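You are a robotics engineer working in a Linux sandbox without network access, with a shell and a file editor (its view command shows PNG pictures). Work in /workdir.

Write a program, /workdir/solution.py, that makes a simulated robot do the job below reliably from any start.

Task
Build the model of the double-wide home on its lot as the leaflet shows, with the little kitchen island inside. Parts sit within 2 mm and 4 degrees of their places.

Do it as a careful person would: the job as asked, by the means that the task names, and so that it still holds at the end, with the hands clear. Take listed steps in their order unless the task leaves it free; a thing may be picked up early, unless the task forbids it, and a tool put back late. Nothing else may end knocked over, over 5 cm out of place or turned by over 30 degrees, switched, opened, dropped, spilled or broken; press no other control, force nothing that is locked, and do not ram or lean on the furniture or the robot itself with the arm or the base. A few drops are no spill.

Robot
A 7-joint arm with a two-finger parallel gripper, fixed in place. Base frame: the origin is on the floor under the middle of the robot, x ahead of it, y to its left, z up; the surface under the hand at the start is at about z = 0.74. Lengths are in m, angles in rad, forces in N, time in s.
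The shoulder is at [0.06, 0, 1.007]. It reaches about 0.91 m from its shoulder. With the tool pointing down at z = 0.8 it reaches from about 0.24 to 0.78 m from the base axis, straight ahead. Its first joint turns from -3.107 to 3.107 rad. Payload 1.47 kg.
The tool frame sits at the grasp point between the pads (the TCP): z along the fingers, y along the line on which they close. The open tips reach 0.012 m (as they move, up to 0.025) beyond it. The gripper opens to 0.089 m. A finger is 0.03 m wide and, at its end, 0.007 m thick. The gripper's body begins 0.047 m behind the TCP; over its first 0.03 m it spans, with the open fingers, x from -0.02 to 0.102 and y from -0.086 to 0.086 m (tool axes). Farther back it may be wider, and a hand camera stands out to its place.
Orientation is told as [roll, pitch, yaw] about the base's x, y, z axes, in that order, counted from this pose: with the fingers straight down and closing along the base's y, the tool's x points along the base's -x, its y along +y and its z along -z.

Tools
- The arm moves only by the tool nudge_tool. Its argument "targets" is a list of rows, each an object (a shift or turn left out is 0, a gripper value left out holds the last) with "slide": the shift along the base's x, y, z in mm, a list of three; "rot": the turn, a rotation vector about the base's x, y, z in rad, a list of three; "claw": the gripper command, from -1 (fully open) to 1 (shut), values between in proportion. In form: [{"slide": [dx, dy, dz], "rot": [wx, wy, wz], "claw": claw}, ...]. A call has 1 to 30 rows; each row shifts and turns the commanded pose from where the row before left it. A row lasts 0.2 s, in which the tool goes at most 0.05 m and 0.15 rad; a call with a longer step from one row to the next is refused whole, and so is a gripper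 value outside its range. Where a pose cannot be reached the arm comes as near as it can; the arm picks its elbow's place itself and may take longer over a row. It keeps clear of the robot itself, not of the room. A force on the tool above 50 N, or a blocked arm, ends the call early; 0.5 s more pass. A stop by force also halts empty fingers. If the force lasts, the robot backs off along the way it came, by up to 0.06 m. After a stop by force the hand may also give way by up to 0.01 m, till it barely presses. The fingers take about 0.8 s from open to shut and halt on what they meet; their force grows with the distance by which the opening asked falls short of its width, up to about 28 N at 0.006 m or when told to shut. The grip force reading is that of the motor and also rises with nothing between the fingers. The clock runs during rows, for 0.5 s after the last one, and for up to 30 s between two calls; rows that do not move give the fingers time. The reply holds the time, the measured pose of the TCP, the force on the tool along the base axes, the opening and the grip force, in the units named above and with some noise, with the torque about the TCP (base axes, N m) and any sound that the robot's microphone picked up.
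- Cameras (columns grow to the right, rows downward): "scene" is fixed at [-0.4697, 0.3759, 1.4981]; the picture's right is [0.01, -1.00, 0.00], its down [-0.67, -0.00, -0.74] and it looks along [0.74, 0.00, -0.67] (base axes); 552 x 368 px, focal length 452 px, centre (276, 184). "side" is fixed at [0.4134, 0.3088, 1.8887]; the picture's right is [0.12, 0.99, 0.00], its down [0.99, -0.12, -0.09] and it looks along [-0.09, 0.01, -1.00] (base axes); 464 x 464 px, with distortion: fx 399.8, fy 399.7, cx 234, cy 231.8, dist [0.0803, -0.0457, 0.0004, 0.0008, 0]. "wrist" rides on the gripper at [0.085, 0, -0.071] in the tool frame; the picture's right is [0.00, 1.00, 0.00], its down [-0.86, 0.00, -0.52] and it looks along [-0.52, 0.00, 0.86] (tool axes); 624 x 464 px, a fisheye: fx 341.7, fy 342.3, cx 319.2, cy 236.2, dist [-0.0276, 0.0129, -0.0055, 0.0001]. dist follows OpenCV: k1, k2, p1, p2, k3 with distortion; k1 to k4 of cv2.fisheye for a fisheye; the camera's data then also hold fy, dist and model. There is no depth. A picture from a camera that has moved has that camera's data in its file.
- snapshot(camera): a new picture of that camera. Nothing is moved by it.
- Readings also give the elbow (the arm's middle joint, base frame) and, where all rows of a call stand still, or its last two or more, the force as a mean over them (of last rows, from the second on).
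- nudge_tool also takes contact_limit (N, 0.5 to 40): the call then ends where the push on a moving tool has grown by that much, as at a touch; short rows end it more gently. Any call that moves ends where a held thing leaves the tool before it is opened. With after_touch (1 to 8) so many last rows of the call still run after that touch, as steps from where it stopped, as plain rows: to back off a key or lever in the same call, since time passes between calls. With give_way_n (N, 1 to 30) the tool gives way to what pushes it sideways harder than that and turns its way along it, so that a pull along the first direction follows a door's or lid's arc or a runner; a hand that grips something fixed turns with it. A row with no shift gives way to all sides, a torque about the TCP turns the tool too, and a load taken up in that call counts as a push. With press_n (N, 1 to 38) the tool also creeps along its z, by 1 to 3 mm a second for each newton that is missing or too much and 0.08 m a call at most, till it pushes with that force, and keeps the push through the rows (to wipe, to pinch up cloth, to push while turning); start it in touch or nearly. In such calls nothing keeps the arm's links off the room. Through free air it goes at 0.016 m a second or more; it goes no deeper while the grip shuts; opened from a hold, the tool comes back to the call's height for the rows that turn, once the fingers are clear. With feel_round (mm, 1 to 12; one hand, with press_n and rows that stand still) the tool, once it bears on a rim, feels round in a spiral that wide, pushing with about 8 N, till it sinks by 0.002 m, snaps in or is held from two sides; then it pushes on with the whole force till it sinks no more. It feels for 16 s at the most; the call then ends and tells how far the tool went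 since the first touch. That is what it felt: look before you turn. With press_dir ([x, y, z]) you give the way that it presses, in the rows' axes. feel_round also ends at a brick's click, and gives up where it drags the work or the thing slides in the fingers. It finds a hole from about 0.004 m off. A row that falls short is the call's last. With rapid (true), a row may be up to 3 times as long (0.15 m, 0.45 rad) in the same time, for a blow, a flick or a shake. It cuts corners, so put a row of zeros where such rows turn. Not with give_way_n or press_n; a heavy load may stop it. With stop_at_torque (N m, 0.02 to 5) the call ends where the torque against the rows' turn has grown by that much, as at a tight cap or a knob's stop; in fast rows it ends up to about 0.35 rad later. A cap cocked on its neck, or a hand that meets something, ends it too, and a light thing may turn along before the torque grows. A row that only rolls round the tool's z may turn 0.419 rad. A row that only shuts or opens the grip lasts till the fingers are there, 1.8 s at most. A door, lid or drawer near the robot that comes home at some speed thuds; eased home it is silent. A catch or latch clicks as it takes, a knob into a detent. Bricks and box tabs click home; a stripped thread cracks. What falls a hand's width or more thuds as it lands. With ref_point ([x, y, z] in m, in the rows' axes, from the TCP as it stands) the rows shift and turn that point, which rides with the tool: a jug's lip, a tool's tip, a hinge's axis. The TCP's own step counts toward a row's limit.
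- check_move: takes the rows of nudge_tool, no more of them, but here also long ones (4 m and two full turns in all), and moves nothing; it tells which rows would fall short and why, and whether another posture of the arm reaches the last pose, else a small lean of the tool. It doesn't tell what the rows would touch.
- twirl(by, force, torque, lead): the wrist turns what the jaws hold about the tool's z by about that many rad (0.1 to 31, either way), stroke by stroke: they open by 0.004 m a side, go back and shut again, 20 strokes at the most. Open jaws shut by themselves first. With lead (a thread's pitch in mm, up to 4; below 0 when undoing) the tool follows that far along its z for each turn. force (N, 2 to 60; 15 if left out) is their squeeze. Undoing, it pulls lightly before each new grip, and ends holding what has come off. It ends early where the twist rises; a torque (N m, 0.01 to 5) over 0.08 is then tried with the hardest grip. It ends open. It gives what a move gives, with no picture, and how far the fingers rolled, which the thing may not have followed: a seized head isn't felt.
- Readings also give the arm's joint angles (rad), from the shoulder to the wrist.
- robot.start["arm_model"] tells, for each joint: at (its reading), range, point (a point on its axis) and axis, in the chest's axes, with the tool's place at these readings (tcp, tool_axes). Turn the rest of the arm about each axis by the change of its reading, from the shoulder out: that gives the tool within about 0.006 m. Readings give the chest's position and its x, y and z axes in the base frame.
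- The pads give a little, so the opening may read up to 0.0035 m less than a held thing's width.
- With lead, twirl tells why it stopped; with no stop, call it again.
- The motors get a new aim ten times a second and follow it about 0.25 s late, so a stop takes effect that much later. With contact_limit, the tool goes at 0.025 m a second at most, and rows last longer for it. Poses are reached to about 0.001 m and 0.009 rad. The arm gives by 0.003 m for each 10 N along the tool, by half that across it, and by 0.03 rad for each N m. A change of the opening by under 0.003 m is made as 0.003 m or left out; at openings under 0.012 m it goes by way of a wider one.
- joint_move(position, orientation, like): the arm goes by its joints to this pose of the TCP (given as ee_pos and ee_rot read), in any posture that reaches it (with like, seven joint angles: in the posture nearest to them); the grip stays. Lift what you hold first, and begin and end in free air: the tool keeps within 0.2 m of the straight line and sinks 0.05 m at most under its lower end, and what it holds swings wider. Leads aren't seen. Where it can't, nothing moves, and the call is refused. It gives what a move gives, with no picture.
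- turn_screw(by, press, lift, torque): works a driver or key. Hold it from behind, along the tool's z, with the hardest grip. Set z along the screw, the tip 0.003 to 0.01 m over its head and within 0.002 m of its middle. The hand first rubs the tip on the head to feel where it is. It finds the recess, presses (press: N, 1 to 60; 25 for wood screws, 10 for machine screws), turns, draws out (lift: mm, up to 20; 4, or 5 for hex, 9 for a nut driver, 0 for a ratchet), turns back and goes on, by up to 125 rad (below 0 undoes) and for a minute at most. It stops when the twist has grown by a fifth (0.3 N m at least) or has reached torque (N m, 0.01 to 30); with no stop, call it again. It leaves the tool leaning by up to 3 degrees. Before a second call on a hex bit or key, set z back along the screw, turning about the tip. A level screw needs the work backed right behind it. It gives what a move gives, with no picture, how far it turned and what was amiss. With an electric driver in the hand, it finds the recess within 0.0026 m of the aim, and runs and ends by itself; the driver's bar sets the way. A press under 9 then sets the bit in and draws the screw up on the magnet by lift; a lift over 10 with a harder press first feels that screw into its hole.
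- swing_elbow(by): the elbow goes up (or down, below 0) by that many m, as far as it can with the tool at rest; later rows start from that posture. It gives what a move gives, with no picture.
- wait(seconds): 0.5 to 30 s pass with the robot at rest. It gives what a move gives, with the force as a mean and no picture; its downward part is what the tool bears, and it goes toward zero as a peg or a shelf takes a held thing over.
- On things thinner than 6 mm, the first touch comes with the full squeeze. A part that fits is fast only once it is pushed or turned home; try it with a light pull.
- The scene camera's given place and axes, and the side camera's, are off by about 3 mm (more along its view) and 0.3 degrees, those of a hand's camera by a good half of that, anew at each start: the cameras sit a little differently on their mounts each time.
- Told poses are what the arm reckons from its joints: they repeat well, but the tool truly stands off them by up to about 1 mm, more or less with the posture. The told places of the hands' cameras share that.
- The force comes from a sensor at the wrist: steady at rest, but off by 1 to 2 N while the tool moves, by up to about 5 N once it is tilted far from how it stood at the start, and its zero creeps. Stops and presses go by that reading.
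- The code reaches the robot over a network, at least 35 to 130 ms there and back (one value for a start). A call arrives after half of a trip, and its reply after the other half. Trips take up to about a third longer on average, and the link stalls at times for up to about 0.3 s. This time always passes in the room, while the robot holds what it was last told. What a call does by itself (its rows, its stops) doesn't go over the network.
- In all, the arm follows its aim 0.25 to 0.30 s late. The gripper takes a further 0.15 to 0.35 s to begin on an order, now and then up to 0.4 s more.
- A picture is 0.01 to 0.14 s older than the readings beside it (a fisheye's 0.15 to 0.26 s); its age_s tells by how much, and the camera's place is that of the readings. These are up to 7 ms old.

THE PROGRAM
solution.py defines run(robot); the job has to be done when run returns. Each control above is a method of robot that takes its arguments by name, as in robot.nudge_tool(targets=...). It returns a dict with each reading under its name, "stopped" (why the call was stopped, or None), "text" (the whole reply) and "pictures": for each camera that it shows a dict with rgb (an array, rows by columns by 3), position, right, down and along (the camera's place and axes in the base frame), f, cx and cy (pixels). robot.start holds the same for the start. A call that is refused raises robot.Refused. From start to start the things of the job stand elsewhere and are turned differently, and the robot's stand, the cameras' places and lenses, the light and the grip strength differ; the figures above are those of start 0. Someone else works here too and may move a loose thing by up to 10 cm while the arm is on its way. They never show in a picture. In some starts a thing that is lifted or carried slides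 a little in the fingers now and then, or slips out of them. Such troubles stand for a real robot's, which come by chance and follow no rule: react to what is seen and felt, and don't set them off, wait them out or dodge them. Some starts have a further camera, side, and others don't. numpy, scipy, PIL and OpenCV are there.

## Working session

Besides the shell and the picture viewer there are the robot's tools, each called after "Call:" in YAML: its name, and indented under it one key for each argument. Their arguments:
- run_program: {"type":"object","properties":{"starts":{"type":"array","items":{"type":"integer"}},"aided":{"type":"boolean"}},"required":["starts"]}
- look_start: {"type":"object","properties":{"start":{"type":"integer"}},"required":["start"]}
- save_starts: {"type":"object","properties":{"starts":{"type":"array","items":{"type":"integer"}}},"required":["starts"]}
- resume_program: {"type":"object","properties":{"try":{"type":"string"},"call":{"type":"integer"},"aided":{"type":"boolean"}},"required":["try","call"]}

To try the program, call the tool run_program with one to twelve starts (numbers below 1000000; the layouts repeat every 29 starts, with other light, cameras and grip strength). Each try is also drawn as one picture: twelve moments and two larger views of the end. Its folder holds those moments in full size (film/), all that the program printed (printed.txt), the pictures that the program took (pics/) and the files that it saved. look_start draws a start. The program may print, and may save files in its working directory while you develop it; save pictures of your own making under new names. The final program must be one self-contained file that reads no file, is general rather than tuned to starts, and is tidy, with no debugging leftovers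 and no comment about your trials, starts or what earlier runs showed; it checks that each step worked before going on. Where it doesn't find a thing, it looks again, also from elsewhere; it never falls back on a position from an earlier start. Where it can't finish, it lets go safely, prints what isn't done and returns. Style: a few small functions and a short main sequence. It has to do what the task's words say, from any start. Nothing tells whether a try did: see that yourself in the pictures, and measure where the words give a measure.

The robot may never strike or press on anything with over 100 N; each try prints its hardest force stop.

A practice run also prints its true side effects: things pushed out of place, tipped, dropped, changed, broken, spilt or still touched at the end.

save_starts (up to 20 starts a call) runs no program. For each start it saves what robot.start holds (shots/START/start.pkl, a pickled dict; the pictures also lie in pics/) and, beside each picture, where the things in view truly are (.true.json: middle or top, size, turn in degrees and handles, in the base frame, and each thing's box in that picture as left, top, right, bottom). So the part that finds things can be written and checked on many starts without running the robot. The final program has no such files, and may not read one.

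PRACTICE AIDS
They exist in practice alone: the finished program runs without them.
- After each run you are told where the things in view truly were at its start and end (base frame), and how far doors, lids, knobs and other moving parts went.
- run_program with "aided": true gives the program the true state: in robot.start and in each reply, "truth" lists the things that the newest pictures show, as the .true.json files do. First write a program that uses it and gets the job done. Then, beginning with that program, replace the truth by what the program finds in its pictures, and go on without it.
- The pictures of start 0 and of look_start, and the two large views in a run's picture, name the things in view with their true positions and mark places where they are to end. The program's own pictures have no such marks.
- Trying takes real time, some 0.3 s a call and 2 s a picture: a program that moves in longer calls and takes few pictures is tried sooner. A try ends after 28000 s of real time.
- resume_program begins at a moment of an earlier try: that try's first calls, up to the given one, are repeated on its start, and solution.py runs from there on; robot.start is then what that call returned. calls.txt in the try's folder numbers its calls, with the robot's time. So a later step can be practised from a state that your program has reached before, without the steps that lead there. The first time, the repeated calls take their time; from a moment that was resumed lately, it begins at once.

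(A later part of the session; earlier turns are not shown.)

```bash
cd /workdir; cat src/30_vision.py
```

```text
# ---------------------------------------------------------------- seeing

NUDGES = [twist(1e-4 * axis) for axis in np.eye(6)]
SWARM, STAGES, GENS, ELITE, BLUR = 250, 5, 5, 25, 0.2


def camera_pose(shot):
    axes = Rotation.from_matrix(np.stack([shot['right'], shot['down'], shot['along']], 1))
    return frame(1000 * np.array(shot['position']), axes.as_matrix())


class Picture:
    """A picture of the wrist camera, with the hand that stood in it."""

    def __init__(self, shot, tool, opening, correction, white):
        self.told = camera_pose(shot)
        self.pose, self.tool, self.hand = self.told @ correction, tool, hand_shape(opening)
        self.image, self.white = shot['rgb'].astype(np.float32), white
        self.centre, self.focal = np.array([shot['cx'], shot['cy']]), np.array([shot['f'], shot['fy']])
        self.lens = np.r_[shot['dist'][::-1], 1]
        rows = cv2.blur(self.image, (1, 3))
        self.grain = 1 + 1.5 * np.median(norm(rows[:, 1:] - rows[:, :-1], axis=2))

    def project(self, P, pose=None):
        x, y, z = np.moveaxis(apply(inv(self.pose if pose is None else pose), P), -1, 0)
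        r = np.hypot(x, y) + 1e-9
        angle = np.minimum(np.arctan2(r, z), 1.5)
        return self.centre + self.focal * np.stack([x, y], -1) * (angle * np.polyval(self.lens, angle ** 2) / r)[..., None]

    def sample(self, uv):
        spots = uv.astype(np.float32).reshape(len(uv), -1, 2)
        return cv2.remap(self.image, spots, None, cv2.INTER_CUBIC, borderMode=cv2.BORDER_REPLICATE).reshape(*uv.shape[:-1], 3)

    def likeness(self, colours, tint):
        """How well colours of this picture agree with a tint, from 0 to 1."""
        r, g, b = np.moveaxis(np.log(np.maximum(colours, 1) / self.white), -1, 0)
        noise = 0.6 * self.grain / (self.white.mean() * np.exp(tint[2]))
        spread = [0.06 + noise + 0.25 * abs(tint[0]), 0.06 + noise + 0.25 * abs(tint[1]), 0.55]
        return np.exp(-0.5 * (((np.stack([r - g, b - g, (r + g + b) / 3], -1) - tint) / spread) ** 2).sum(-1))

    def paint(self, thing, others):
        """For each of the thing's tinted stripes, the summed likeness of the spots that show, and their number."""
        sums = []
        for tint, spots in thing.shape.paint:
            P = apply(thing.pose, spots)
            seen = self.shows(P, [other for other in others if other is not thing] + [thing])
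            colours = self.sample(self.project(P)[:, None] + ring(0, 0, 0, 0.8, 6)[:, :2]).mean(1)
            sums.append((self.likeness(colours, tint)[seen].sum(), seen.sum()))
        return np.array(sums)

    def shows(self, P, things=()):
        """Which points lie in the picture, hidden neither by the hand nor by the things."""
        uv, eye = self.project(P), self.pose[:3, 3]
        seen = ((uv > 6) & (uv < np.array(self.image.shape[1::-1]) - 7)).all(1) & (norm((uv - self.centre) / self.focal, axis=1) < 1.02)
        for solid in self.hand:
            seen[seen] = ~solid.hides(apply(inv(self.tool), P[seen]), apply(inv(self.tool), eye), -2.5)
        for thing in things:
            seen[seen] = ~thing.shape.hides(apply(inv(thing.pose), P[seen]), apply(inv(thing.pose), eye))
        return seen

    def edges(self, things, others):
        """The points of the things' edges that show, and the edges' directions there."""
        found = []
        for thing in things:
            seen = thing.shape.seen_from(apply(inv(thing.pose), self.pose[:3, 3]))
            P, D = apply(thing.pose, thing.shape.points[seen]), thing.shape.along[seen] @ thing.pose[:3, :3].T
            seen = self.shows(P, [other for other in (*things, *others) if other is not thing])
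            found.append((P[seen], D[seen]))
        return [np.vstack(column) for column in zip(*found)]

    def cues(self, things, others, pivot, reach, most=5000):
        """What the picture holds across the things' edges, at every half pixel up to reach.

        For each edge point: by how many pixels it crosses its edge per unit twist of the pivot,
        the change of colour across the edge, and how clearly each change is a parallel edge.
        """
        P, D = self.edges(things, others)
        if not len(P):
            return np.zeros((0, 6)), *np.zeros((2, 0, 4 * reach + 1), np.float32)
        P, D = P[::len(P) // most + 1], D[::len(P) // most + 1]
        uv = self.project(P)
        along = unit(self.project(P + 0.1 * D) - uv)
        normal = along[:, ::-1] * [1, -1]
        moved = np.array([self.project(apply(pivot @ nudge @ inv(pivot), P)) for nudge in NUDGES])
        offsets = np.arange(-2 * reach - 1, 2 * reach + 2)[:, None, None] / 2
        colours = self.sample(uv[:, None, None] + offsets * normal[:, None, None] + [[-1.5], [0], [1.5]] * along[:, None, None])
        slopes = norm((colours[:, 2:] - colours[:, :-2]).mean(2), axis=2)
        askew = norm(colours[:, 1:-1, 2] - colours[:, 1:-1, 0], axis=2)
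        peaks = slopes >= cv2.dilate(slopes, np.ones((1, 3), np.uint8))
        crests = peaks * slopes ** 4 / (slopes ** 4 + (self.grain ** 2 + 0.5 * askew ** 2) ** 2)
        return 1e4 * ((moved - uv) * normal).sum(2).T, slopes, crests


def guess(levers, crests, slack, offset):
    """The twist that puts most edge points on edges, for a pivot that is off its prior by offset. Found by evolution."""
    random, width = np.random.default_rng(0), crests.shape[1]
    starts, levers = np.arange(len(levers)) * width, np.float32(2 * levers.T)

    def score(twists, soft):
        at = (np.float32(twists) @ levers + width / 2).clip(0, width - 1).astype(int)
        return soft.take(at + starts).mean(1) * np.exp(-0.005 * (((twists + offset) / slack) ** 2).sum(1))

    swarm = slack * random.normal(size=(SWARM, 6)) * random.uniform(0.3, 1.3, (SWARM, 1))
    for blur in np.geomspace(max(BLUR * norm(levers.T * slack) / len(starts) ** 0.5, 1.2), 1.2, STAGES):
        soft = cv2.GaussianBlur(crests, (0, 1), blur)
        scores = score(swarm, soft)
        for _ in range(GENS):
            leaders, (a, b) = random.choice(np.argsort(-scores)[:ELITE], SWARM), random.choice(swarm, (2, SWARM))
            trials = swarm + random.uniform(0, 1, (SWARM, 1)) * (swarm[leaders] - swarm) + random.uniform(0, 0.6, (SWARM, 1)) * (a - b)
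            better = score(trials, soft)
            swarm[better > scores], scores = trials[better > scores], np.maximum(better, scores)
    return swarm[scores.argmax()]


def refinement(levers, slopes, crests, slack, offset):
    """The twist that draws edge points to the nearest edges, for a pivot that is off its prior by offset."""
    crests, rows = crests[:, 1:-1] * np.exp(-np.arange(-3, 4) ** 2 / 8), np.arange(len(levers))
    k = crests.argmax(1)
    a, b, c = (slopes[rows, k + j] for j in range(3))
    off = (k - 3) / 2 + np.clip((a - c) / np.minimum(a - 2 * b + c, -1e-6), -1, 1) / 4
    weighted = levers.T * crests[rows, k] / (1 + 4 * off ** 2)
    return np.linalg.solve(weighted @ levers + np.diag(slack ** -2), weighted @ off - offset / slack ** 2)


def fit(things, pictures, slack, others, pivot=None):
    """Moves the things as one till their edges lie on those of the pictures.

    The slack tells how far they may be off, as a twist of the pivot. Returns the share of
    their visible edge points that the pictures bear out, and the number of these points.
    """
    start = pivot = things[0].pose if pivot is None else pivot
    slack = np.array(slack)
    for reach in (40, 10, 2, 2, 2, 1):
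        cues = [picture.cues(things, others, pivot, reach, 300 // len(pictures) if reach > 2 else 1500) for picture in pictures]
        levers, slopes, crests = (np.vstack(column) for column in zip(*cues))
        offset = untwist(inv(start) @ pivot)
        if len(levers) < 10 or reach == 1:
            return (crests * [0.5, 1, 1, 1, 0.5]).max(1).sum() / (len(levers) + 5) if reach == 1 else 0.0, len(levers)
        if reach > 2:
            change = guess(levers, crests, slack * reach / 40, offset * reach / 40)
        else:
            change = refinement(levers, slopes, crests, slack, offset)
        for thing in things:
            thing.pose = pivot @ twist(change) @ inv(pivot) @ thing.pose
        pivot = pivot @ twist(change)


class PlanView:
    """A picture as seen from straight above, in which shapes are looked for by their level edges and their paint."""

    CELLS, BORDER = 260, 100

    def __init__(self, picture, known):
        self.picture, self.known, self.levels, self.maps = picture, known, {}, {}
        eye, axis = picture.pose[:3, 3], picture.pose[:3, 2]
        self.cell = (eye[2] - TABLE) / 100
        ticks = (np.arange(self.CELLS) - self.CELLS / 2) * self.cell
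        self.grid = np.stack(np.meshgrid(ticks, ticks, indexing='ij'), -1) + eye[:2] + axis[:2] * (eye[2] - TABLE)

    def level(self, z):
        """The picture laid onto this height, three pixels to a cell, and which cells show."""
        if z not in self.levels:
            P = np.dstack([self.grid, np.full(self.grid.shape[:2], TABLE + z)])
            image = self.picture.sample(cv2.resize(self.picture.project(P), None, fx=3, fy=3))
            self.levels[z] = image, self.picture.shows(P.reshape(-1, 3), self.known).reshape(P.shape[:2])
        return self.levels[z]

    def evidence(self, z, tint=None):
        """Maps of how well each cell at this height shows the tint, or else an edge in each of eight directions."""
        key = 4 * round(z / 4), tint
        if key not in self.maps:
            image, seen = self.level(key[0])
            if tint:
                maps = [self.picture.likeness(cv2.blur(image, (2, 2)), tint).astype(np.float32)]
            else:
                gy, gx = (cv2.Sobel(image, cv2.CV_32F, *order, scale=1 / 8) for order in ((1, 0), (0, 1)))
                xx, yy, xy = (np.einsum('ijk,ijk->ij', a, b) for a, b in ((gx, gx), (gy, gy), (gx, gy)))
                scale = 1 / (xx + yy + self.picture.grain ** 2 / 2)
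                maps = [np.maximum(((yy - xx) * cos - 2 * xy * sin) * scale, 0) ** 2
                        for cos, sin in ring(0, 0, 0, 1, 8)[:, :2].tolist()]
            maps = [cv2.blur(cv2.dilate(one, np.ones((3, 3), np.uint8)), (3, 3))[1::3, 1::3] for one in maps]
            self.maps[key] = [np.pad(np.where(seen, 100 * one, 20).astype(np.int16), self.BORDER) for one in maps]
        return self.maps[key]

    def gather(self, maps, P):
        """For each cell, the mean of the maps at these offsets from it."""
        total = np.zeros((self.CELLS, self.CELLS), np.int16)
        for one, (i, j) in zip(maps, (P[:, :2] / self.cell).round().astype(int) + self.BORDER):
            total += one[i:i + self.CELLS, j:j + self.CELLS]
        return total * np.float32(0.01 / len(P))

    def candidates(self, shape, rest, turn):
        """Scores and places (x, y, yaw up to turn) at which a shape may rest on the table in this way."""
        above = shape.seen_from(apply(inv(rest), np.array([0, 0, 1e4]))) & ~shape.hollow
        P, D = apply(rest, shape.points[above]), shape.along[above] @ rest[:3, :3].T
        keep = np.random.default_rng(0).permutation(np.flatnonzero((abs(D[:, 2]) < 0.3) & (P[:, 2] < 100)))[:70]
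        P, directions = P[keep], np.arctan2(D[keep, 1], D[keep, 0])
        edges = [self.evidence(z) for z in P[:, 2]]
        spots = [(tint, spot) for tint, stripe in shape.paint for spot in apply(rest, stripe)]
        paints, Q = [self.evidence(spot[2], tint)[0] for tint, spot in spots], np.array([spot for _, spot in spots])
        peaks = []
        for yaw in np.arange(0, turn, min(1.3 * self.cell / norm(P[:, :2], axis=1).max(), 0.15)):
            turned = [maps[round((direction + yaw) * 8 / np.pi) % 8] for maps, direction in zip(edges, directions)]
            score = (0.05 + self.gather(turned, apply(flat(yaw=yaw), P))) * self.gather(paints, apply(flat(yaw=yaw), Q))
            tops = (score >= cv2.dilate(score, np.ones((9, 9), np.uint8))) & (score > max(0.06, 0.4 * score.max()))
            peaks += [(score[i, j], *self.grid[i, j], yaw) for i, j in np.argwhere(tops)]
        return peaks


def distinct(peaks, shape, turn, count):
    """The best few of the candidates that are not the same one over again."""
    chosen, length = [], shape.high[0]
    for _, x, y, yaw in sorted(peaks, reverse=True):
        same = [np.hypot(x - u, y - v) < 8 + 0.2 * length and abs((yaw - w + turn / 2) % turn - turn / 2) * length < 12
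                for u, v, w in chosen]
        if not any(same):
            chosen.append((x, y, yaw))
        if len(chosen) == count:
            break
    return chosen


def on_table(thing, shift):
    """The slack of a thing that lies within about shift of its pose, and the level pivot that it refers to."""
    length = thing.shape.high[0]
    return (shift * (1 + length / 80), shift, 0.7, 0.003, 0.003, shift / length), flat(*thing.pose[:3, 3], heading(thing.pose))


def judge(thing, pictures, others):
    """Fits the thing to the picture that shows most of it, and scores it by its edges and paint in several."""
    counts = [len(picture.edges([thing], others)[0]) / norm(picture.pose[:3, 3] - thing.pose[:3, 3]) for picture in pictures]
    edges, paint = np.array([0, 0.06 * len(thing.shape.points)]), np.array([0.3, 1])
    for rank, k in enumerate(np.argsort(counts)[::-1][:3]):
        probe = Thing(thing.name, thing.shape, thing.pose) if rank else thing
        slack, pivot = on_table(probe, 1 if rank else 3.5)
        support, count = fit([probe], [pictures[k]], slack, others, pivot)
        edges, paint = edges + (support * count, count), paint + pictures[k].paint(probe, others)
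    return edges[0] / edges[1] * (paint[:, 0] / paint[:, 1]).min() ** 0.4


def identify(things, pictures, known, allowed):
    """Gives a pose to those of the things that the pictures show, the clearest sightings first."""
    kinds = {thing.shape: thing for thing in things}
    peaks = {shape: [] for shape in kinds}
    for picture in pictures:
        view = PlanView(picture, known)
        for shape, thing in kinds.items():
            peaks[shape] += [peak for peak in view.candidates(shape, np.eye(4), thing.turn) if allowed(np.array(peak[1:3]))]
    sightings = []
    for shape, thing in kinds.items():
        for x, y, yaw in distinct(peaks[shape], shape, thing.turn, 8 + 24 // len(kinds)):
            seen = Thing(thing.name, shape, flat(x, y, TABLE, yaw))
            sightings.append((judge(seen, pictures, known), seen))
    known = list(known)
    for score, seen in sorted(sightings, key=lambda sighting: -sighting[0]):
        wanted = [thing for thing in things if thing.shape is seen.shape and thing not in known]
        if wanted and score > seen.shape.sure and not any(overlap(seen, other) for other in known):
            wanted[0].pose = seen.pose
            known.append(wanted[0])


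def calibrate(lot, pictures, others):
    """How the camera truly sits on the hand, from pictures of the lot taken from several sides."""
    sightings = []
    for picture in pictures:
        seen = Thing(lot.name, lot.shape, lot.pose)
        if fit([seen], [picture], (3, 3, 3, 0.01, 0.01, 0.02), others)[0] > 0.5:
            P = picture.edges([seen], others)[0][::10]
            sightings.append((picture, apply(inv(seen.pose), P), picture.project(P)))

    def errors(v):
        pose = lot.pose @ flat(v[0], v[1], TABLE - lot.pose[2, 3], v[2])
        pixels = [picture.project(apply(pose, P), picture.told @ twist(v[3:])) - uv for picture, P, uv in sightings]
        return np.r_[np.ravel(np.vstack(pixels or [0])) / 4, v / [20, 20, 0.1, 2, 2, 2, 0.004, 0.004, 0.004]]

    v = least_squares(errors, np.zeros(9), x_scale='jac').x
    lot.pose = lot.pose @ flat(v[0], v[1], TABLE - lot.pose[2, 3], v[2])
    return twist(v[3:])
```

```bash
cd /workdir; cat src/40_arm.py src/50_plan.py
```

```text
# ---------------------------------------------------------------- the arm

SHOULDER = np.array([60.0, 0.0, 1007.0])
LINKS = [(0, 0, 0), (-90, 0, 0), (90, 0, 293), (90, 52.5, 0), (90, 77.5, 342.5), (90, 0, 0), (-90, 76, 247)]
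JOINT_LOW = np.array([-3.0, -1.98, -3.0, 0.0, -3.0, -1.6, -3.0])
JOINT_HIGH = np.array([3.0, 2.0, 3.0, 3.11, 3.0, 3.05, 3.0])
DOWN = np.diag([-1.0, 1.0, -1.0, 1.0])
WIDEST = 88.8
MAST = np.array([-100.0, 170.0])
POLE = obstacle(np.eye(4), lathe(*MAST, (TABLE, 62), (1700, 62)))
COLUMN = obstacle(np.eye(4), lathe(*SHOULDER[:2], (TABLE, 72), (1060, 72)))


def about(axis, angle):
    """Rotation matrices about x (0) or z (2), for one angle or many."""
    c, s = np.cos(angle), np.sin(angle)
    o, l = 0 * c, 0 * c + 1
    rows = [l, o, o, o, c, -s, o, s, c] if axis == 0 else [c, -s, o, s, c, o, o, o, l]
    return np.stack(rows, -1).reshape(*np.shape(angle), 3, 3)


def link_frames(q):
    """Origin and axes of each link, the tool last, for one posture or many."""
    p, R, frames = SHOULDER, np.eye(3), []
    for i, (turn, a, d) in enumerate(LINKS):
        p = p + R[..., 0] * a
        R = R @ about(0, np.radians(turn)) @ about(2, np.pi - q[..., i] if i == 3 else q[..., i])
        p = p + R[..., 2] * d
        frames.append((p, R))
    return frames


def tool_at(q):
    return frame(*link_frames(q)[6])


def postures(tool):
    """Joint angles that give this tool pose, in closed form for many angles of the last joint."""
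    q7 = np.tile(np.linspace(-2.99, 2.99, 300), 2)
    square = about(0, np.pi / 2)
    R6 = tool[:3, :3] @ about(2, -q7) @ square
    v = np.einsum('nji,nj->ni', R6, SHOULDER - tool[:3, 3] + 247 * tool[:3, 2] + 76 * R6[:, :, 0])
    upper, fore = np.hypot(52.5, 293), np.hypot(77.5, 342.5)
    with np.errstate(invalid='ignore'):
        q4 = np.arccos((upper ** 2 + fore ** 2 - (v * v).sum(1)) / (2 * upper * fore))
        q4 -= np.arctan2(52.5, 293) + np.arctan2(77.5, 342.5)
        v5 = (about(2, -q4) @ [-52.5, -293, 0] - [77.5, -342.5, 0]) @ square
        q6 = np.arcsin(v5[:, 2] / np.hypot(v[:, 0], v[:, 1]))
    q6 = np.r_[q6[:300], np.pi - q6[300:]] - np.arctan2(v[:, 1], v[:, 0])
    R56 = square @ about(2, q6)
    u = np.einsum('nij,nj->ni', R56, v)
    q5 = np.arctan2(v5[:, 1], v5[:, 0]) - np.arctan2(u[:, 1], u[:, 0])
    R3 = R6 @ np.swapaxes(square @ about(2, q4) @ square @ about(2, q5) @ R56, 1, 2)
    q1, q3 = np.arctan2(R3[:, 1, 2], R3[:, 0, 2]), np.arctan2(R3[:, 2, 1], -R3[:, 2, 0])
    q2 = np.arccos(np.clip(R3[:, 2, 2], -1, 1))
    q = np.vstack([np.stack([q1 + k * np.pi, q2 * (1 - 2 * k), q3 + k * np.pi, np.pi - q4, q5, q6, q7], 1) for k in (0, 1)])
    q = (q + np.pi) % (2 * np.pi) - np.pi
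    return q[((q > JOINT_LOW) & (q < JOINT_HIGH)).all(1)]


def awkwardness(q):
    """Zero for an arm that lies in one upright plane, with its joints far from their ends and its elbow off the mast."""
    from_mast = norm(link_frames(q)[3][0][..., :2] - MAST, axis=-1)
    return (abs(q[..., 2]) + 0.4 * abs(q[..., 4]) + 2 * np.maximum(abs(q[..., [4, 6]]) - [1.4, 2.85], 0).sum(-1)
            + 3 * np.maximum(abs(q[..., 3] - 1.65) - 1.25, 0) + 0.03 * np.maximum(175 - from_mast, 0))


def tip(opening):
    """How far the finger tips reach beyond the tool frame."""
    return np.sqrt(55 ** 2 - (opening / 2 - 9) ** 2) - 29.9


def hand_balls(*openings):
    """Balls (x, y, z, radius) in the tool frame that fill the fingers at these openings, the gripper and the camera."""
    side = [(0, 24, -102, 34), (0, 12, -135, 40)]
    for opening in openings:
        half, end = opening / 2, tip(opening)
        side += [(x, half + r, end - up, r) for up, r in ((3, 3.5), (9, 4.4), (17, 5.2), (26, 6.2), (36, 7.2))
                 for x in np.linspace(r - 15.5, 15.5 - r, 5)]
        side += [(x, half + 12, end - 48, 12) for x in (-7, 7)] + [(0, half + 17, end - 66, 19), (0, half + 29, end - 64, 13)]
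    middle = [(88, 0, -76, 20), (55, 0, -92, 16), (-44, 0, -108, 28), (0, 0, -180, 45), (0, 0, -240, 55)]
    return np.vstack([side, np.array(side) * [1, -1, 1, 1], middle])


def hand_shape(opening):
    """What may hide things from the wrist camera, in the tool frame."""
    y, z = opening / 2, tip(opening)
    solids = [box(-38, 38, -52, 52, -150, -62)]
    for side in (1, -1):
        solids.append(bar(-16, 16, (y, z), (y + 8, z), (y, z - 42), (y + 20, z - 42)) * [1, side, 1])
        solids.append(bar(-19, 19, (y + 2, z - 36), (y + 20, z - 36), (y + 36, z - 58), (y + 30, z - 72),
                          (10, -90), (10, -70)) * [1, side, 1])
    return [Solid(corners) for corners in solids]


def forearm_room(q, obstacles):
    """How far the forearm keeps from the obstacles and the mast in each posture."""
    frames = link_frames(q)
    (elbow, _), (wrist, _) = frames[3], frames[5]
    return clearance(elbow[:, None] + (wrist - elbow)[:, None] * np.linspace(0, 1, 6)[:, None], 72, [POLE, *obstacles])


def room(q, balls, obstacles):
    """How far the forearm and these balls at the tool keep from the obstacles and the robot's stand in each posture."""
    p, R = link_frames(q)[6]
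    hand = p[:, None] + balls[:, :3] @ np.swapaxes(R, 1, 2)
    return np.minimum(clearance(hand, balls[:, 3], [POLE, COLUMN, *obstacles]), forearm_room(q, obstacles))


def posture(tool, obstacles, like=None):
    """The handiest posture for a tool pose that has room and is near to like; None if there is none."""
    q = postures(tool)
    cost = awkwardness(q) + (0 if like is None else 2 * np.maximum(abs(q - like).max(1, initial=0) - 0.7, 0))
    q, cost = q[cost < 3], cost[cost < 3]
    gap = forearm_room(q, obstacles)
    return q[np.where(gap > 5, cost - gap / 50, np.inf).argmin()] if (gap > 5).any() else None


def between(a, b, step):
    """Postures from a to b such that no part of the arm goes much more than step from one to the next."""
    n = int(abs(b - a) @ [600, 600, 400, 400, 250, 250, 130] / step) + 2
    return a + (b - a) * np.linspace(0, 1, n)[:, None]


def route(start, goal, balls, obstacles):
    """The lowest chain of postures from start to goal whose straight links keep clear, or None."""
    stops = [start, goal]
    for q in (start, goal):
        tool = tool_at(q)
        inward = unit(np.r_[SHOULDER[:2] - tool[:2, 3], 0])
        for up, back in itertools.product((0, 30, 70, 140, 260), (0, 70, 150, 250)):
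            stops.append(posture(frame(inward * back + [0, 0, up]) @ tool, obstacles, q) if up or back else None)
    stops = np.array([q for q in stops if q is not None])
    places, gaps = link_frames(stops)[6][0], room(stops, balls, obstacles)
    margin = min(12, *(gaps[:2] - 1))
    queue, done = [(0.0, 0.0, [0])], set()
    while queue:
        _, cost, path = heapq.heappop(queue)
        here = path[-1]
        if here in done or len(path) > 1 and room(between(*stops[path[-2:]], 12), balls, obstacles).min() < margin:
            continue
        if here == 1:
            return stops[path]
        done.add(here)
        for k in np.flatnonzero(gaps > margin):
            more = cost + 40 + norm(places[k] - places[here]) + 2 * abs(places[k, 2] - places[here, 2])
            heapq.heappush(queue, (more + norm(places[k] - places[1]), more, path + [k]))
    return None


class Arm:
    """The robot's controls in mm and poses, with the latest readings and the pose that the tool is aimed at."""

    def __init__(self, robot):
        self.robot, self.aim, self.width = robot, None, 0.0
        self.note(robot.start)

    def note(self, reply):
        """Takes in the readings. The width is that of what the fingers are meant to hold."""
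        turn = Rotation.from_euler('xyz', reply['ee_rot']).as_matrix()
        self.tool = frame(1000 * np.array(reply['ee_pos']), turn) @ DOWN
        self.q = np.array(reply['joint angles'])
        self.opening = 1000 * reply['opening']
        self.stopped = reply.get('stopped')
        if self.aim is None or self.stopped or norm((self.aim - self.tool)[:3, 3]) > 5:
            self.aim = self.tool
        if self.width and (self.opening < self.width / 2 or 'left the tool' in (self.stopped or '')):
            self.width = 0.0
            raise Failed('it slipped out of the fingers')

    def swing(self, q):
        """Goes by the joints to this posture."""
        tool = tool_at(q)
        angles = Rotation.from_matrix((tool @ DOWN)[:3, :3]).as_euler('xyz')
        try:
            reply = self.robot.joint_move(position=(tool[:3, 3] / 1000).tolist(), orientation=angles.tolist(), like=q.tolist())
        except self.robot.Refused as refusal:
            raise Failed('the arm refuses the move') from refusal
        self.aim = tool
        self.note(reply)
        if self.stopped:
            raise Failed('the arm was stopped on its way')

    def slide(self, goal, step=25.0, **limits):
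        """Goes straight to this tool pose, by rows of at most step."""
        shift = goal[:3, 3] - self.aim[:3, 3]
        turn = Rotation.from_matrix(goal[:3, :3] @ self.aim[:3, :3].T).as_rotvec()
        n = int(np.clip(np.ceil(max(norm(shift) / step, norm(turn) / 0.1)), 1, 30))
        self.aim = goal
        self.note(self.robot.nudge_tool(targets=[{'slide': (shift / n).tolist(), 'rot': (turn / n).tolist()}] * n, **limits))

    def feel(self):
        """Bears down lightly and feels round till what is held sinks into its place or is held by it."""
        self.note(self.robot.nudge_tool(targets=[{}] * 3, press_n=5, feel_round=4, press_dir=[0, 0, -1]))
        self.aim = self.tool

    def rise(self, height, step=25.0):
        self.slide(flat(z=height) @ self.aim, step)

    def open(self, opening):
        self.width = 0.0
        self.note(self.robot.nudge_tool(targets=[{'claw': float(np.clip(1 - 2 * opening / WIDEST, -1, 1))}]))

    def picture(self):
        self.note(self.robot.wait(seconds=0.5))
        return self.robot.snapshot(camera='wrist')['pictures']['wrist']
# ---------------------------------------------------------------- choosing a grip

SPARE = 10.0
CRUISE = 115.0


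def slab(height):
    """The table with a layer of this height on it."""
    return obstacle(flat(z=TABLE), block(2000, 2000, -100, height))


def placed(tools, balls):
    """The centres of the tool's balls for many poses of it."""
    return tools[:, None, :3, 3] + balls[:, :3] @ np.swapaxes(tools[:, :3, :3], 1, 2)


def aloft(tool, balls):
    """The tool raised till all its balls are at cruising height."""
    return flat(z=TABLE + CRUISE - (apply(tool, balls[:, :3])[:, 2] - balls[:, 3]).min()) @ tool


def load_balls(part, grip):
    """Balls on a part's edges, in the frame of the tool that holds it."""
    P = apply(inv(grip), part.shape.points[::len(part.shape.points) // 80])
    return np.c_[P, np.full(len(P), 2.0)]


def grips(part):
    """The ways to hold a part where it lies: tool poses in its frame, widths and costs. Deep, central grips are best."""
    found = []
    for centre, yaw, width in part.holds:
        ways = itertools.product((0, np.pi), np.arange(-18, 18) * np.pi / 18, (0, -4, 4, -9, 9, -16, 16, -24, 24), range(-2, 17, 2))
        flip, pitch, shift, depth = np.array(list(ways)).T
        tools = np.tile(DOWN, (len(flip), 1, 1))
        tools[:, :3, :3] = Rotation.from_euler('yz', np.c_[pitch, flip + yaw + np.pi / 2]).as_matrix() @ DOWN[:3, :3]
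        tools[:, :3, 3] = centre + tools[:, :3, 0] * shift[:, None] + tools[:, :3, 2] * (depth - tip(width))[:, None]
        keep = (part.pose @ tools)[:, 2, 2] < -0.6
        tools, shift = tools[keep], shift[keep]
        pad = np.array(list(itertools.product(range(-12, 13, 4), (width / 2 - 1.2, 1.2 - width / 2), range(1, 24, 2))))
        touching = part.shape.distance(placed(tools, pad * [1, 1, -1] + [0, 0, tip(width)])) < 0
        area, overlap = 4 * touching.sum(1), (touching * pad[:, 2]).max(1)
        cost = abs(shift) / 12 - np.log(area.clip(25, 250) / 250) / 2 + (19 - overlap).clip(0) / 15 + (width < 6) / 2
        found.append((tools[area > 25], np.full((area > 25).sum(), width), cost[area > 25]))
    return [np.concatenate(column) for column in zip(*found)]


def lean(tools):
    return np.arccos(np.clip(-tools[..., 2, 2], -1, 1))


def snugness(tools, widths, part):
    """The cost of how near the open hand comes to the part that it is to hold."""
    gap = np.zeros(len(tools))
    for width in set(widths):
        balls = hand_balls(width + SPARE, width + 5)
        gap[widths == width] = clearance(placed(part.pose @ tools[widths == width], balls), balls[:, 3], [part], 3.0)
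    return np.where(gap > 1.2, (2.2 - gap).clip(0), np.inf)


def difficulty(tools, widths, things):
    """The cost of bringing the hand down to each of these poses among the things; infinite where it does not fit."""
    gap = np.where(lean(tools) < 0.96, 15.0, 0)
    for width in set(widths):
        balls = hand_balls(width + SPARE, width + 5)
        for height in (0, 12, 30, 60, 100):
            todo = (widths == width) & (gap > 1)
            if todo.any():
                centres = placed(tools[todo], balls) + [0, 0, height]
                gap[todo] = np.minimum(gap[todo], clearance(centres, balls[:, 3] * 1.15, things))
    return 2.5 * lean(tools) + np.where(gap > 1, 1.2 / gap.clip(1), np.inf)


def approach(tool, balls, obstacles):
    """The postures above this tool pose and at it, or None if the arm does not get there."""
    low = posture(tool, obstacles)
    high = None if low is None else posture(aloft(tool, balls), obstacles, low)
    return None if high is None or room(np.array([high, low]), balls, []).min() < 8 else np.array([high, low])


def plan(part, goals, things, shunned=()):
    """The best grip, as (cost, tool pose in the part's frame, width, goal), to take the part to one of the goals."""
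    tools, widths, costs = grips(part)
    for tool in shunned:
        costs += 1.5 * (norm(tools[:, :3, :3] - tool[:3, :3], axis=(1, 2)) < 0.3)
    things = [slab(0)] + [thing for thing in things if thing is not part]
    least = costs + 2.5 * (lean(part.pose @ tools) + np.min([lean(goal @ tools) for goal in goals], 0))
    best, strains = (np.inf, None, None, None), {}

    def strain(place, k):
        key = place.tobytes(), tools[k, :3, :3].round(2).tobytes()
        if key not in strains:
            q = approach(place @ tools[k], np.vstack([load_balls(part, tools[k]), hand_balls(widths[k])]), things)
            strains[key] = np.inf if q is None else awkwardness(q).max()
        return strains[key]

    for batch in np.array_split(np.argsort(least), len(least) // 100 + 1):
        batch = batch[least[batch] < best[0]]
        taking = costs[batch] + snugness(tools[batch], widths[batch], part) + difficulty(part.pose @ tools[batch], widths[batch], things)
        batch, taking = batch[taking < best[0]], taking[taking < best[0]]
        for goal in goals:
            for k, cost in zip(batch, taking + difficulty(goal @ tools[batch], widths[batch], things)):
                for place in (part.pose, goal):
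                    cost += strain(place, k) if cost < best[0] else 0
                if cost < best[0]:
                    best = cost, tools[k], widths[k], goal
    return best
```

```bash
cd /workdir; cat src/60_site.py src/70_job.py
```

```text
# ---------------------------------------------------------------- moving about and looking

class Site:
    """What is known of the table and the things on it, with the arm's ways to move and to look there."""

    def __init__(self, robot):
        self.arm = Arm(robot)
        self.mount = inv(self.arm.tool) @ camera_pose(robot.start['pictures']['wrist'])
        self.correction, self.white, self.table = np.eye(4), None, None
        self.lot, self.leaflet = Thing('lot', lot_shape()), Thing('leaflet', leaflet_shape())
        self.parts, self.built = kit(self.lot), [self.lot]
        self.fixtures = [slab(310)]
        self.held = self.grip = None

    def things(self):
        return [thing for thing in (self.lot, self.leaflet, *self.parts) if thing.pose is not None]

    def balls(self):
        hand = hand_balls(self.arm.opening)
        return np.vstack([load_balls(self.held, self.grip), hand]) if self.arm.width else hand

    def climb(self):
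        """Rises straight up till the hand and its load are above everything on the table."""
        high = aloft(self.arm.aim, self.balls())
        if high[2, 3] > self.arm.tool[2, 3] + 3:
            self.arm.slide(high)

    def travel(self, goal):
        """Goes to this posture over everything on the table."""
        self.climb()
        stops = route(self.arm.q, goal, self.balls(), [slab(CRUISE - 20)] + self.fixtures)
        if stops is None:
            raise Failed('there is no free way')
        for a, b in zip(stops, stops[1:]):
            for q in np.linspace(a, b, int(abs(b - a).max() / 1.5) + 2)[1:]:
                self.arm.swing(q)

    def go_above(self, tool):
        stops = approach(tool, self.balls(), self.fixtures)
        if stops is None:
            raise Failed('the place is out of reach')
        self.travel(stops[0])

    def look(self):
        shot = self.arm.picture()
        if self.arm.width:
            self.held.pose = self.arm.tool @ inv(self.grip)
        white = np.array([1.35, 1.27, 1.16]) * shot['rgb'].mean() if self.white is None else self.white
        return Picture(shot, self.arm.tool, self.arm.opening, self.correction, white)

    def look_at(self, spot, distance, side, lean=0.0):
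        """Takes a picture of a spot from above, with the camera on about this side of the hand and leaning that way."""
        obstacles = [slab(CRUISE - 20)] + self.fixtures
        for more, turn in itertools.product((0, -0.2, 0.2, -0.45, 0.45), (0, 0.5, -0.5, 1, -1)):
            camera = flat(*spot[:2], TABLE, side + turn) @ pitched(lean + more) @ flat(z=distance) @ DOWN @ flat(yaw=-np.pi / 2)
            q = posture(camera @ inv(self.mount), obstacles)
            if q is not None and awkwardness(q) < 1.3 and room(q[None], self.balls(), obstacles) > 12:
                with contextlib.suppress(Failed):
                    self.travel(q)
                    return self.look()
        return None

    def on_table(self, spot):
        """Whether a part may lie at this spot."""
        x, y, _ = apply(inv(self.table), np.r_[spot, TABLE])
        return abs(x) < 750 and -400 < y < 90


def find_lot(site):
    """Finds the lot and the leaflet behind it from high up, and returns the pictures taken."""
    pictures = []
    for azimuth, reach in ((0.4, 350), (-0.3, 350), (1.1, 350), (0.1, 450), (0.8, 450), (-1.1, 350), (1.9, 350)):
        picture = site.look_at(SHOULDER + apply(flat(yaw=azimuth), np.array([reach, 0, 0])), 470, azimuth, 0.15)
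        if picture and site.lot.pose is None:
            identify([site.lot], [picture], [], lambda spot: norm(spot - SHOULDER[:2]) < 800)
        if picture and site.lot.pose is not None:
            concrete = apply(site.lot.pose, stripe(-50, 50, 40, 12))
            if site.white is None:
                site.white = picture.white = np.median(picture.sample(picture.project(concrete)), 0)
            pictures.append(picture)
            identify([site.leaflet], [picture], [site.lot], lambda spot: norm(spot - site.lot.pose[:2, 3]) < 400)
        if site.leaflet.pose is not None:
            return pictures
    raise Failed('the lot and its leaflet are not in sight')


def survey(site):
    """Finds the lot, the leaflet and the parts, and measures how the camera sits on the hand."""
    pictures = find_lot(site)
    stand = bar(-210, 210, (-47, 0), (47, 0), (3, 300), (8, 300))
    window = [box(-2000, 2000, 112, 500, 0, 1000), box(-2000, 2000, 96, 500, 0, 68)]
    site.fixtures = [obstacle(site.leaflet.pose, stand, *window)]
    site.table = site.leaflet.pose @ flat(x=(inv(site.leaflet.pose) @ site.lot.pose)[0, 3])
    back = heading(site.table) + np.pi / 2
    pictures += [site.look_at(site.lot.pose[:3, 3], 270, back + turn, 0.3) for turn in (np.pi / 2, -np.pi / 2)]
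    views = [site.look_at(apply(site.table, np.array([x, -140, 0])), 290, back) for x in (-440, -250, 250, 410)]
    site.correction = calibrate(site.lot, list(filter(None, pictures + views)), [site.leaflet])
    for picture in filter(None, views):
        picture.pose = picture.told @ site.correction
    identify(site.parts, list(filter(None, views)), site.things(), site.on_table)
    search(site, site.parts)


def search(site, parts, near=None):
    """Looks for those of the parts whose place is not known: round a spot if one is given, then all over the table."""
    back = heading(site.table) + np.pi / 2
    views = [] if near is None else [(near, 280, back), (near, 250, back + 1), (near, 250, back - 1)]
    views += [(apply(site.table, np.array([x, y, 0])), 250, back) for y in (-220, -50) for x in (-470, -320, 320, 450)]
    for spot, distance, side in views:
        missing = [part for part in parts if part.pose is None]
        picture = missing and site.look_at(spot, distance, side)
        if picture:
            identify(missing, [picture], site.things(), site.on_table)


def review(site, picture, parts):
    """Fits those of the loose parts that the picture should show to it, and forgets the places of those that are gone."""
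    for part in parts:
        if len(picture.edges([part], site.things())[0]) > 0.1 * len(part.shape.points):
            slack, pivot = on_table(part, 2)
            if fit([part], [picture], slack, site.things(), pivot)[0] < 0.35:
                part.pose = None
# ---------------------------------------------------------------- handling a part

def descend(site, tool):
    """Goes over a tool pose and straight down to it, and stops at a touch."""
    arm = site.arm
    if norm((tool - arm.aim)[:2, 3]) > 1.5:
        arm.slide(flat(z=arm.aim[2, 3] - tool[2, 3]) @ tool)
    arm.slide(tool, 5, contact_limit=4)
    if arm.stopped:
        raise Failed('the hand met something on its way')


def pick(site, part, grip, width):
    """Takes the part up with this grip."""
    arm = site.arm
    near = [other for other in site.parts if other not in site.built and other.pose is not None
            and other.shape.distance(apply(inv(other.pose), part.pose[:3, 3])) < 130]
    site.climb()
    arm.open(width + SPARE)
    site.go_above(part.pose @ grip)
    for height in (30, 0, None):
        review(site, site.look(), near)
        if any(other.pose is None for other in near):
            raise Failed('something has been moved')
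        if height is not None:
            descend(site, flat(z=height) @ part.pose @ grip)
    miss = untwist(inv(part.pose @ grip) @ arm.tool)
    if norm(miss[:3]) > 4:
        raise Failed('the fingers are not round it')
    site.held, site.grip = part, grip @ twist(miss * [1, 0, 1, 0, 1, 0])
    arm.open(0)
    if not -4 < arm.opening - width < 2:
        raise Failed('the fingers did not close on it')
    arm.width = arm.opening
    arm.rise(15, 5)


def release(site):
    site.held.pose = site.arm.tool @ inv(site.grip)
    site.arm.open(site.arm.opening + SPARE)
    site.arm.rise(20, 5)


def sight_building(site, picture, pivot):
    """Fits the lot and all that is built on it to the picture."""
    level = flat(*site.lot.pose[:2, 3], TABLE, heading(site.lot.pose)) @ inv(site.lot.pose)
    for thing in site.built:
        thing.pose = level @ thing.pose
    support, _ = fit(site.built, [picture], (1.5, 1.5, 1, 0.004, 0.004, 0.008), site.things(), pivot)
    if support < 0.35:
        raise Failed('the lot is not where it was')


def sight_load(site, picture):
    """Measures how the held part sits in the fingers, where it may have slid."""
    tool, part = site.arm.tool, site.held
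    slid = Thing(part.name, part.shape, part.pose)
    others = [thing for thing in site.things() if thing is not part]
    support = fit([part], [picture], (0.3, 0.4, 0.08, 0.003, 0.001, 0.003), others, tool)[0]
    level = tool @ pitched(np.arctan2(-tool[2, 0], -tool[2, 2]))
    better = fit([slid], [picture], (2, 0.4, 4, 0.003, 0.05, 0.003), others, level)[0]
    if max(support, better) < 0.4:
        raise Failed('it does not sit in the fingers as it did')
    site.grip = inv(slid.pose if better > support + 0.15 else part.pose) @ tool


def insert(site, part, which):
    """Brings the held part to this one of its seats, pushes it home and lets go."""
    arm = site.arm

    def above(height, aside=0.0):
        return frame(site.lot.pose[:3, :3] @ [0, aside, height]) @ part.seats()[which] @ site.grip

    def sight():
        picture = site.look()
        sight_building(site, picture, part.seats()[which])
        if part.holder is not site.lot:
            fit([part.holder], [picture], (0.4, 0.4, 0.2, 0.002, 0.002, 0.003), site.things())
        sight_load(site, picture)

    site.go_above(above(0, part.aside))
    sight()
    descend(site, above(part.hover, part.aside))
    sight()
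    for _ in range(3):
        arm.slide(above(part.hover), 2)
        sight()
        arm.slide(above(part.hover - 2), 2)
        arm.slide(above(-2), 1.2, contact_limit=3.5)
        arm.feel()
        if arm.tool[2, 3] - above(0)[2, 3] < 2.5:
            return release(site)
    raise Failed('it does not go home')


def check_seat(site, part, which):
    """Looks whether the part sits in its place."""
    picture = site.look()
    sight_building(site, picture, part.seats()[which])
    part.pose = part.seats()[which]
    support, _ = fit([part], [picture], (1.2, 1.2, 1.2, 0.015, 0.015, 0.015), site.things())
    off = untwist(inv(part.seats()[which]) @ part.pose)
    if support < 0.3 or norm(off[:3]) > 1.8 or norm(off[3:]) > 0.06:
        raise Failed('it does not sit in its place')
    part.pose = part.seats()[which]
    site.built.append(part)


def free_places(site, part):
    """Poses on the bare table at which the part has room all round."""
    others = [thing for thing in site.things() + site.fixtures if thing is not part]
    spots = [site.table @ flat(x, y) for x in range(-480, 420, 30) for y in (-220, -180, -140)]
    gaps = clearance(np.array([spot[None, :3, 3] for spot in spots]), 0, others, part.shape.high[0] + 70)
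    best = max(zip(gaps, spots), key=lambda pair: pair[0] - 0.05 * abs(norm(pair[1][:2, 3] - SHOULDER[:2]) - 480))[1]
    return [best @ flat(yaw=yaw) for yaw in np.arange(0, 6.28, np.pi / 4)]


def set_down(site, place):
    """Lays the held part on the table."""
    site.go_above(place @ site.grip)
    sight_load(site, site.look())
    descend(site, flat(z=10) @ place @ site.grip)
    site.arm.slide(flat(z=-2) @ place @ site.grip, 1.2, contact_limit=4)
    release(site)
    site.held.pose = place


# ---------------------------------------------------------------- the job

def advance(site, part):
    """Takes the part to its seat, or else to a free place from which one grip will do that."""
    things = site.things() + site.fixtures
    cost, grip, width, seat = plan(part, part.seats(), things)
    if cost < 5.5:
        which = int(np.argmin([norm(seat - one) for one in part.seats()]))
        pick(site, part, grip, width)
        insert(site, part, which)
        return check_seat(site, part, which)
    cost, grip, width, place = plan(part, free_places(site, part), things)
    if grip is None:
        raise Failed('there is no way to grip it')
    pick(site, part, grip, width)
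    set_down(site, place)


def recover(site, part):
    """Frees the hand after a mishap, and finds the part and whatever else has moved."""
    arm = site.arm
    if arm.width:
        with contextlib.suppress(Failed):
            site.climb()
            place = min(free_places(site, part), key=lambda place: norm((place @ site.grip - arm.tool)[:3, :3]))
            set_down(site, place)
    if not arm.width:
        spot, part.pose = arm.tool[:3, 3], None
        arm.open(max(arm.opening, 14))
        site.climb()
        arm.open(WIDEST)
        search(site, site.parts, spot)


def install(site, part):
    """Builds the part in, with several tries, and tells whether that worked."""
    for _ in range(7):
        try:
            if part.pose is not None and part not in site.built and not site.arm.width:
                advance(site, part)
        except Failed as why:
            print(f'{part.name}: {why}')
            recover(site, part)
    return part in site.built


def run(robot):
    site = Site(robot)
    site.arm.rise(max(1100 - site.arm.tool[2, 3], 0))
    survey(site)
    for part in site.parts:
        if not install(site, part):
            break
    site.climb()
    print('Not done:', [part.name for part in site.parts if part not in site.built])
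```

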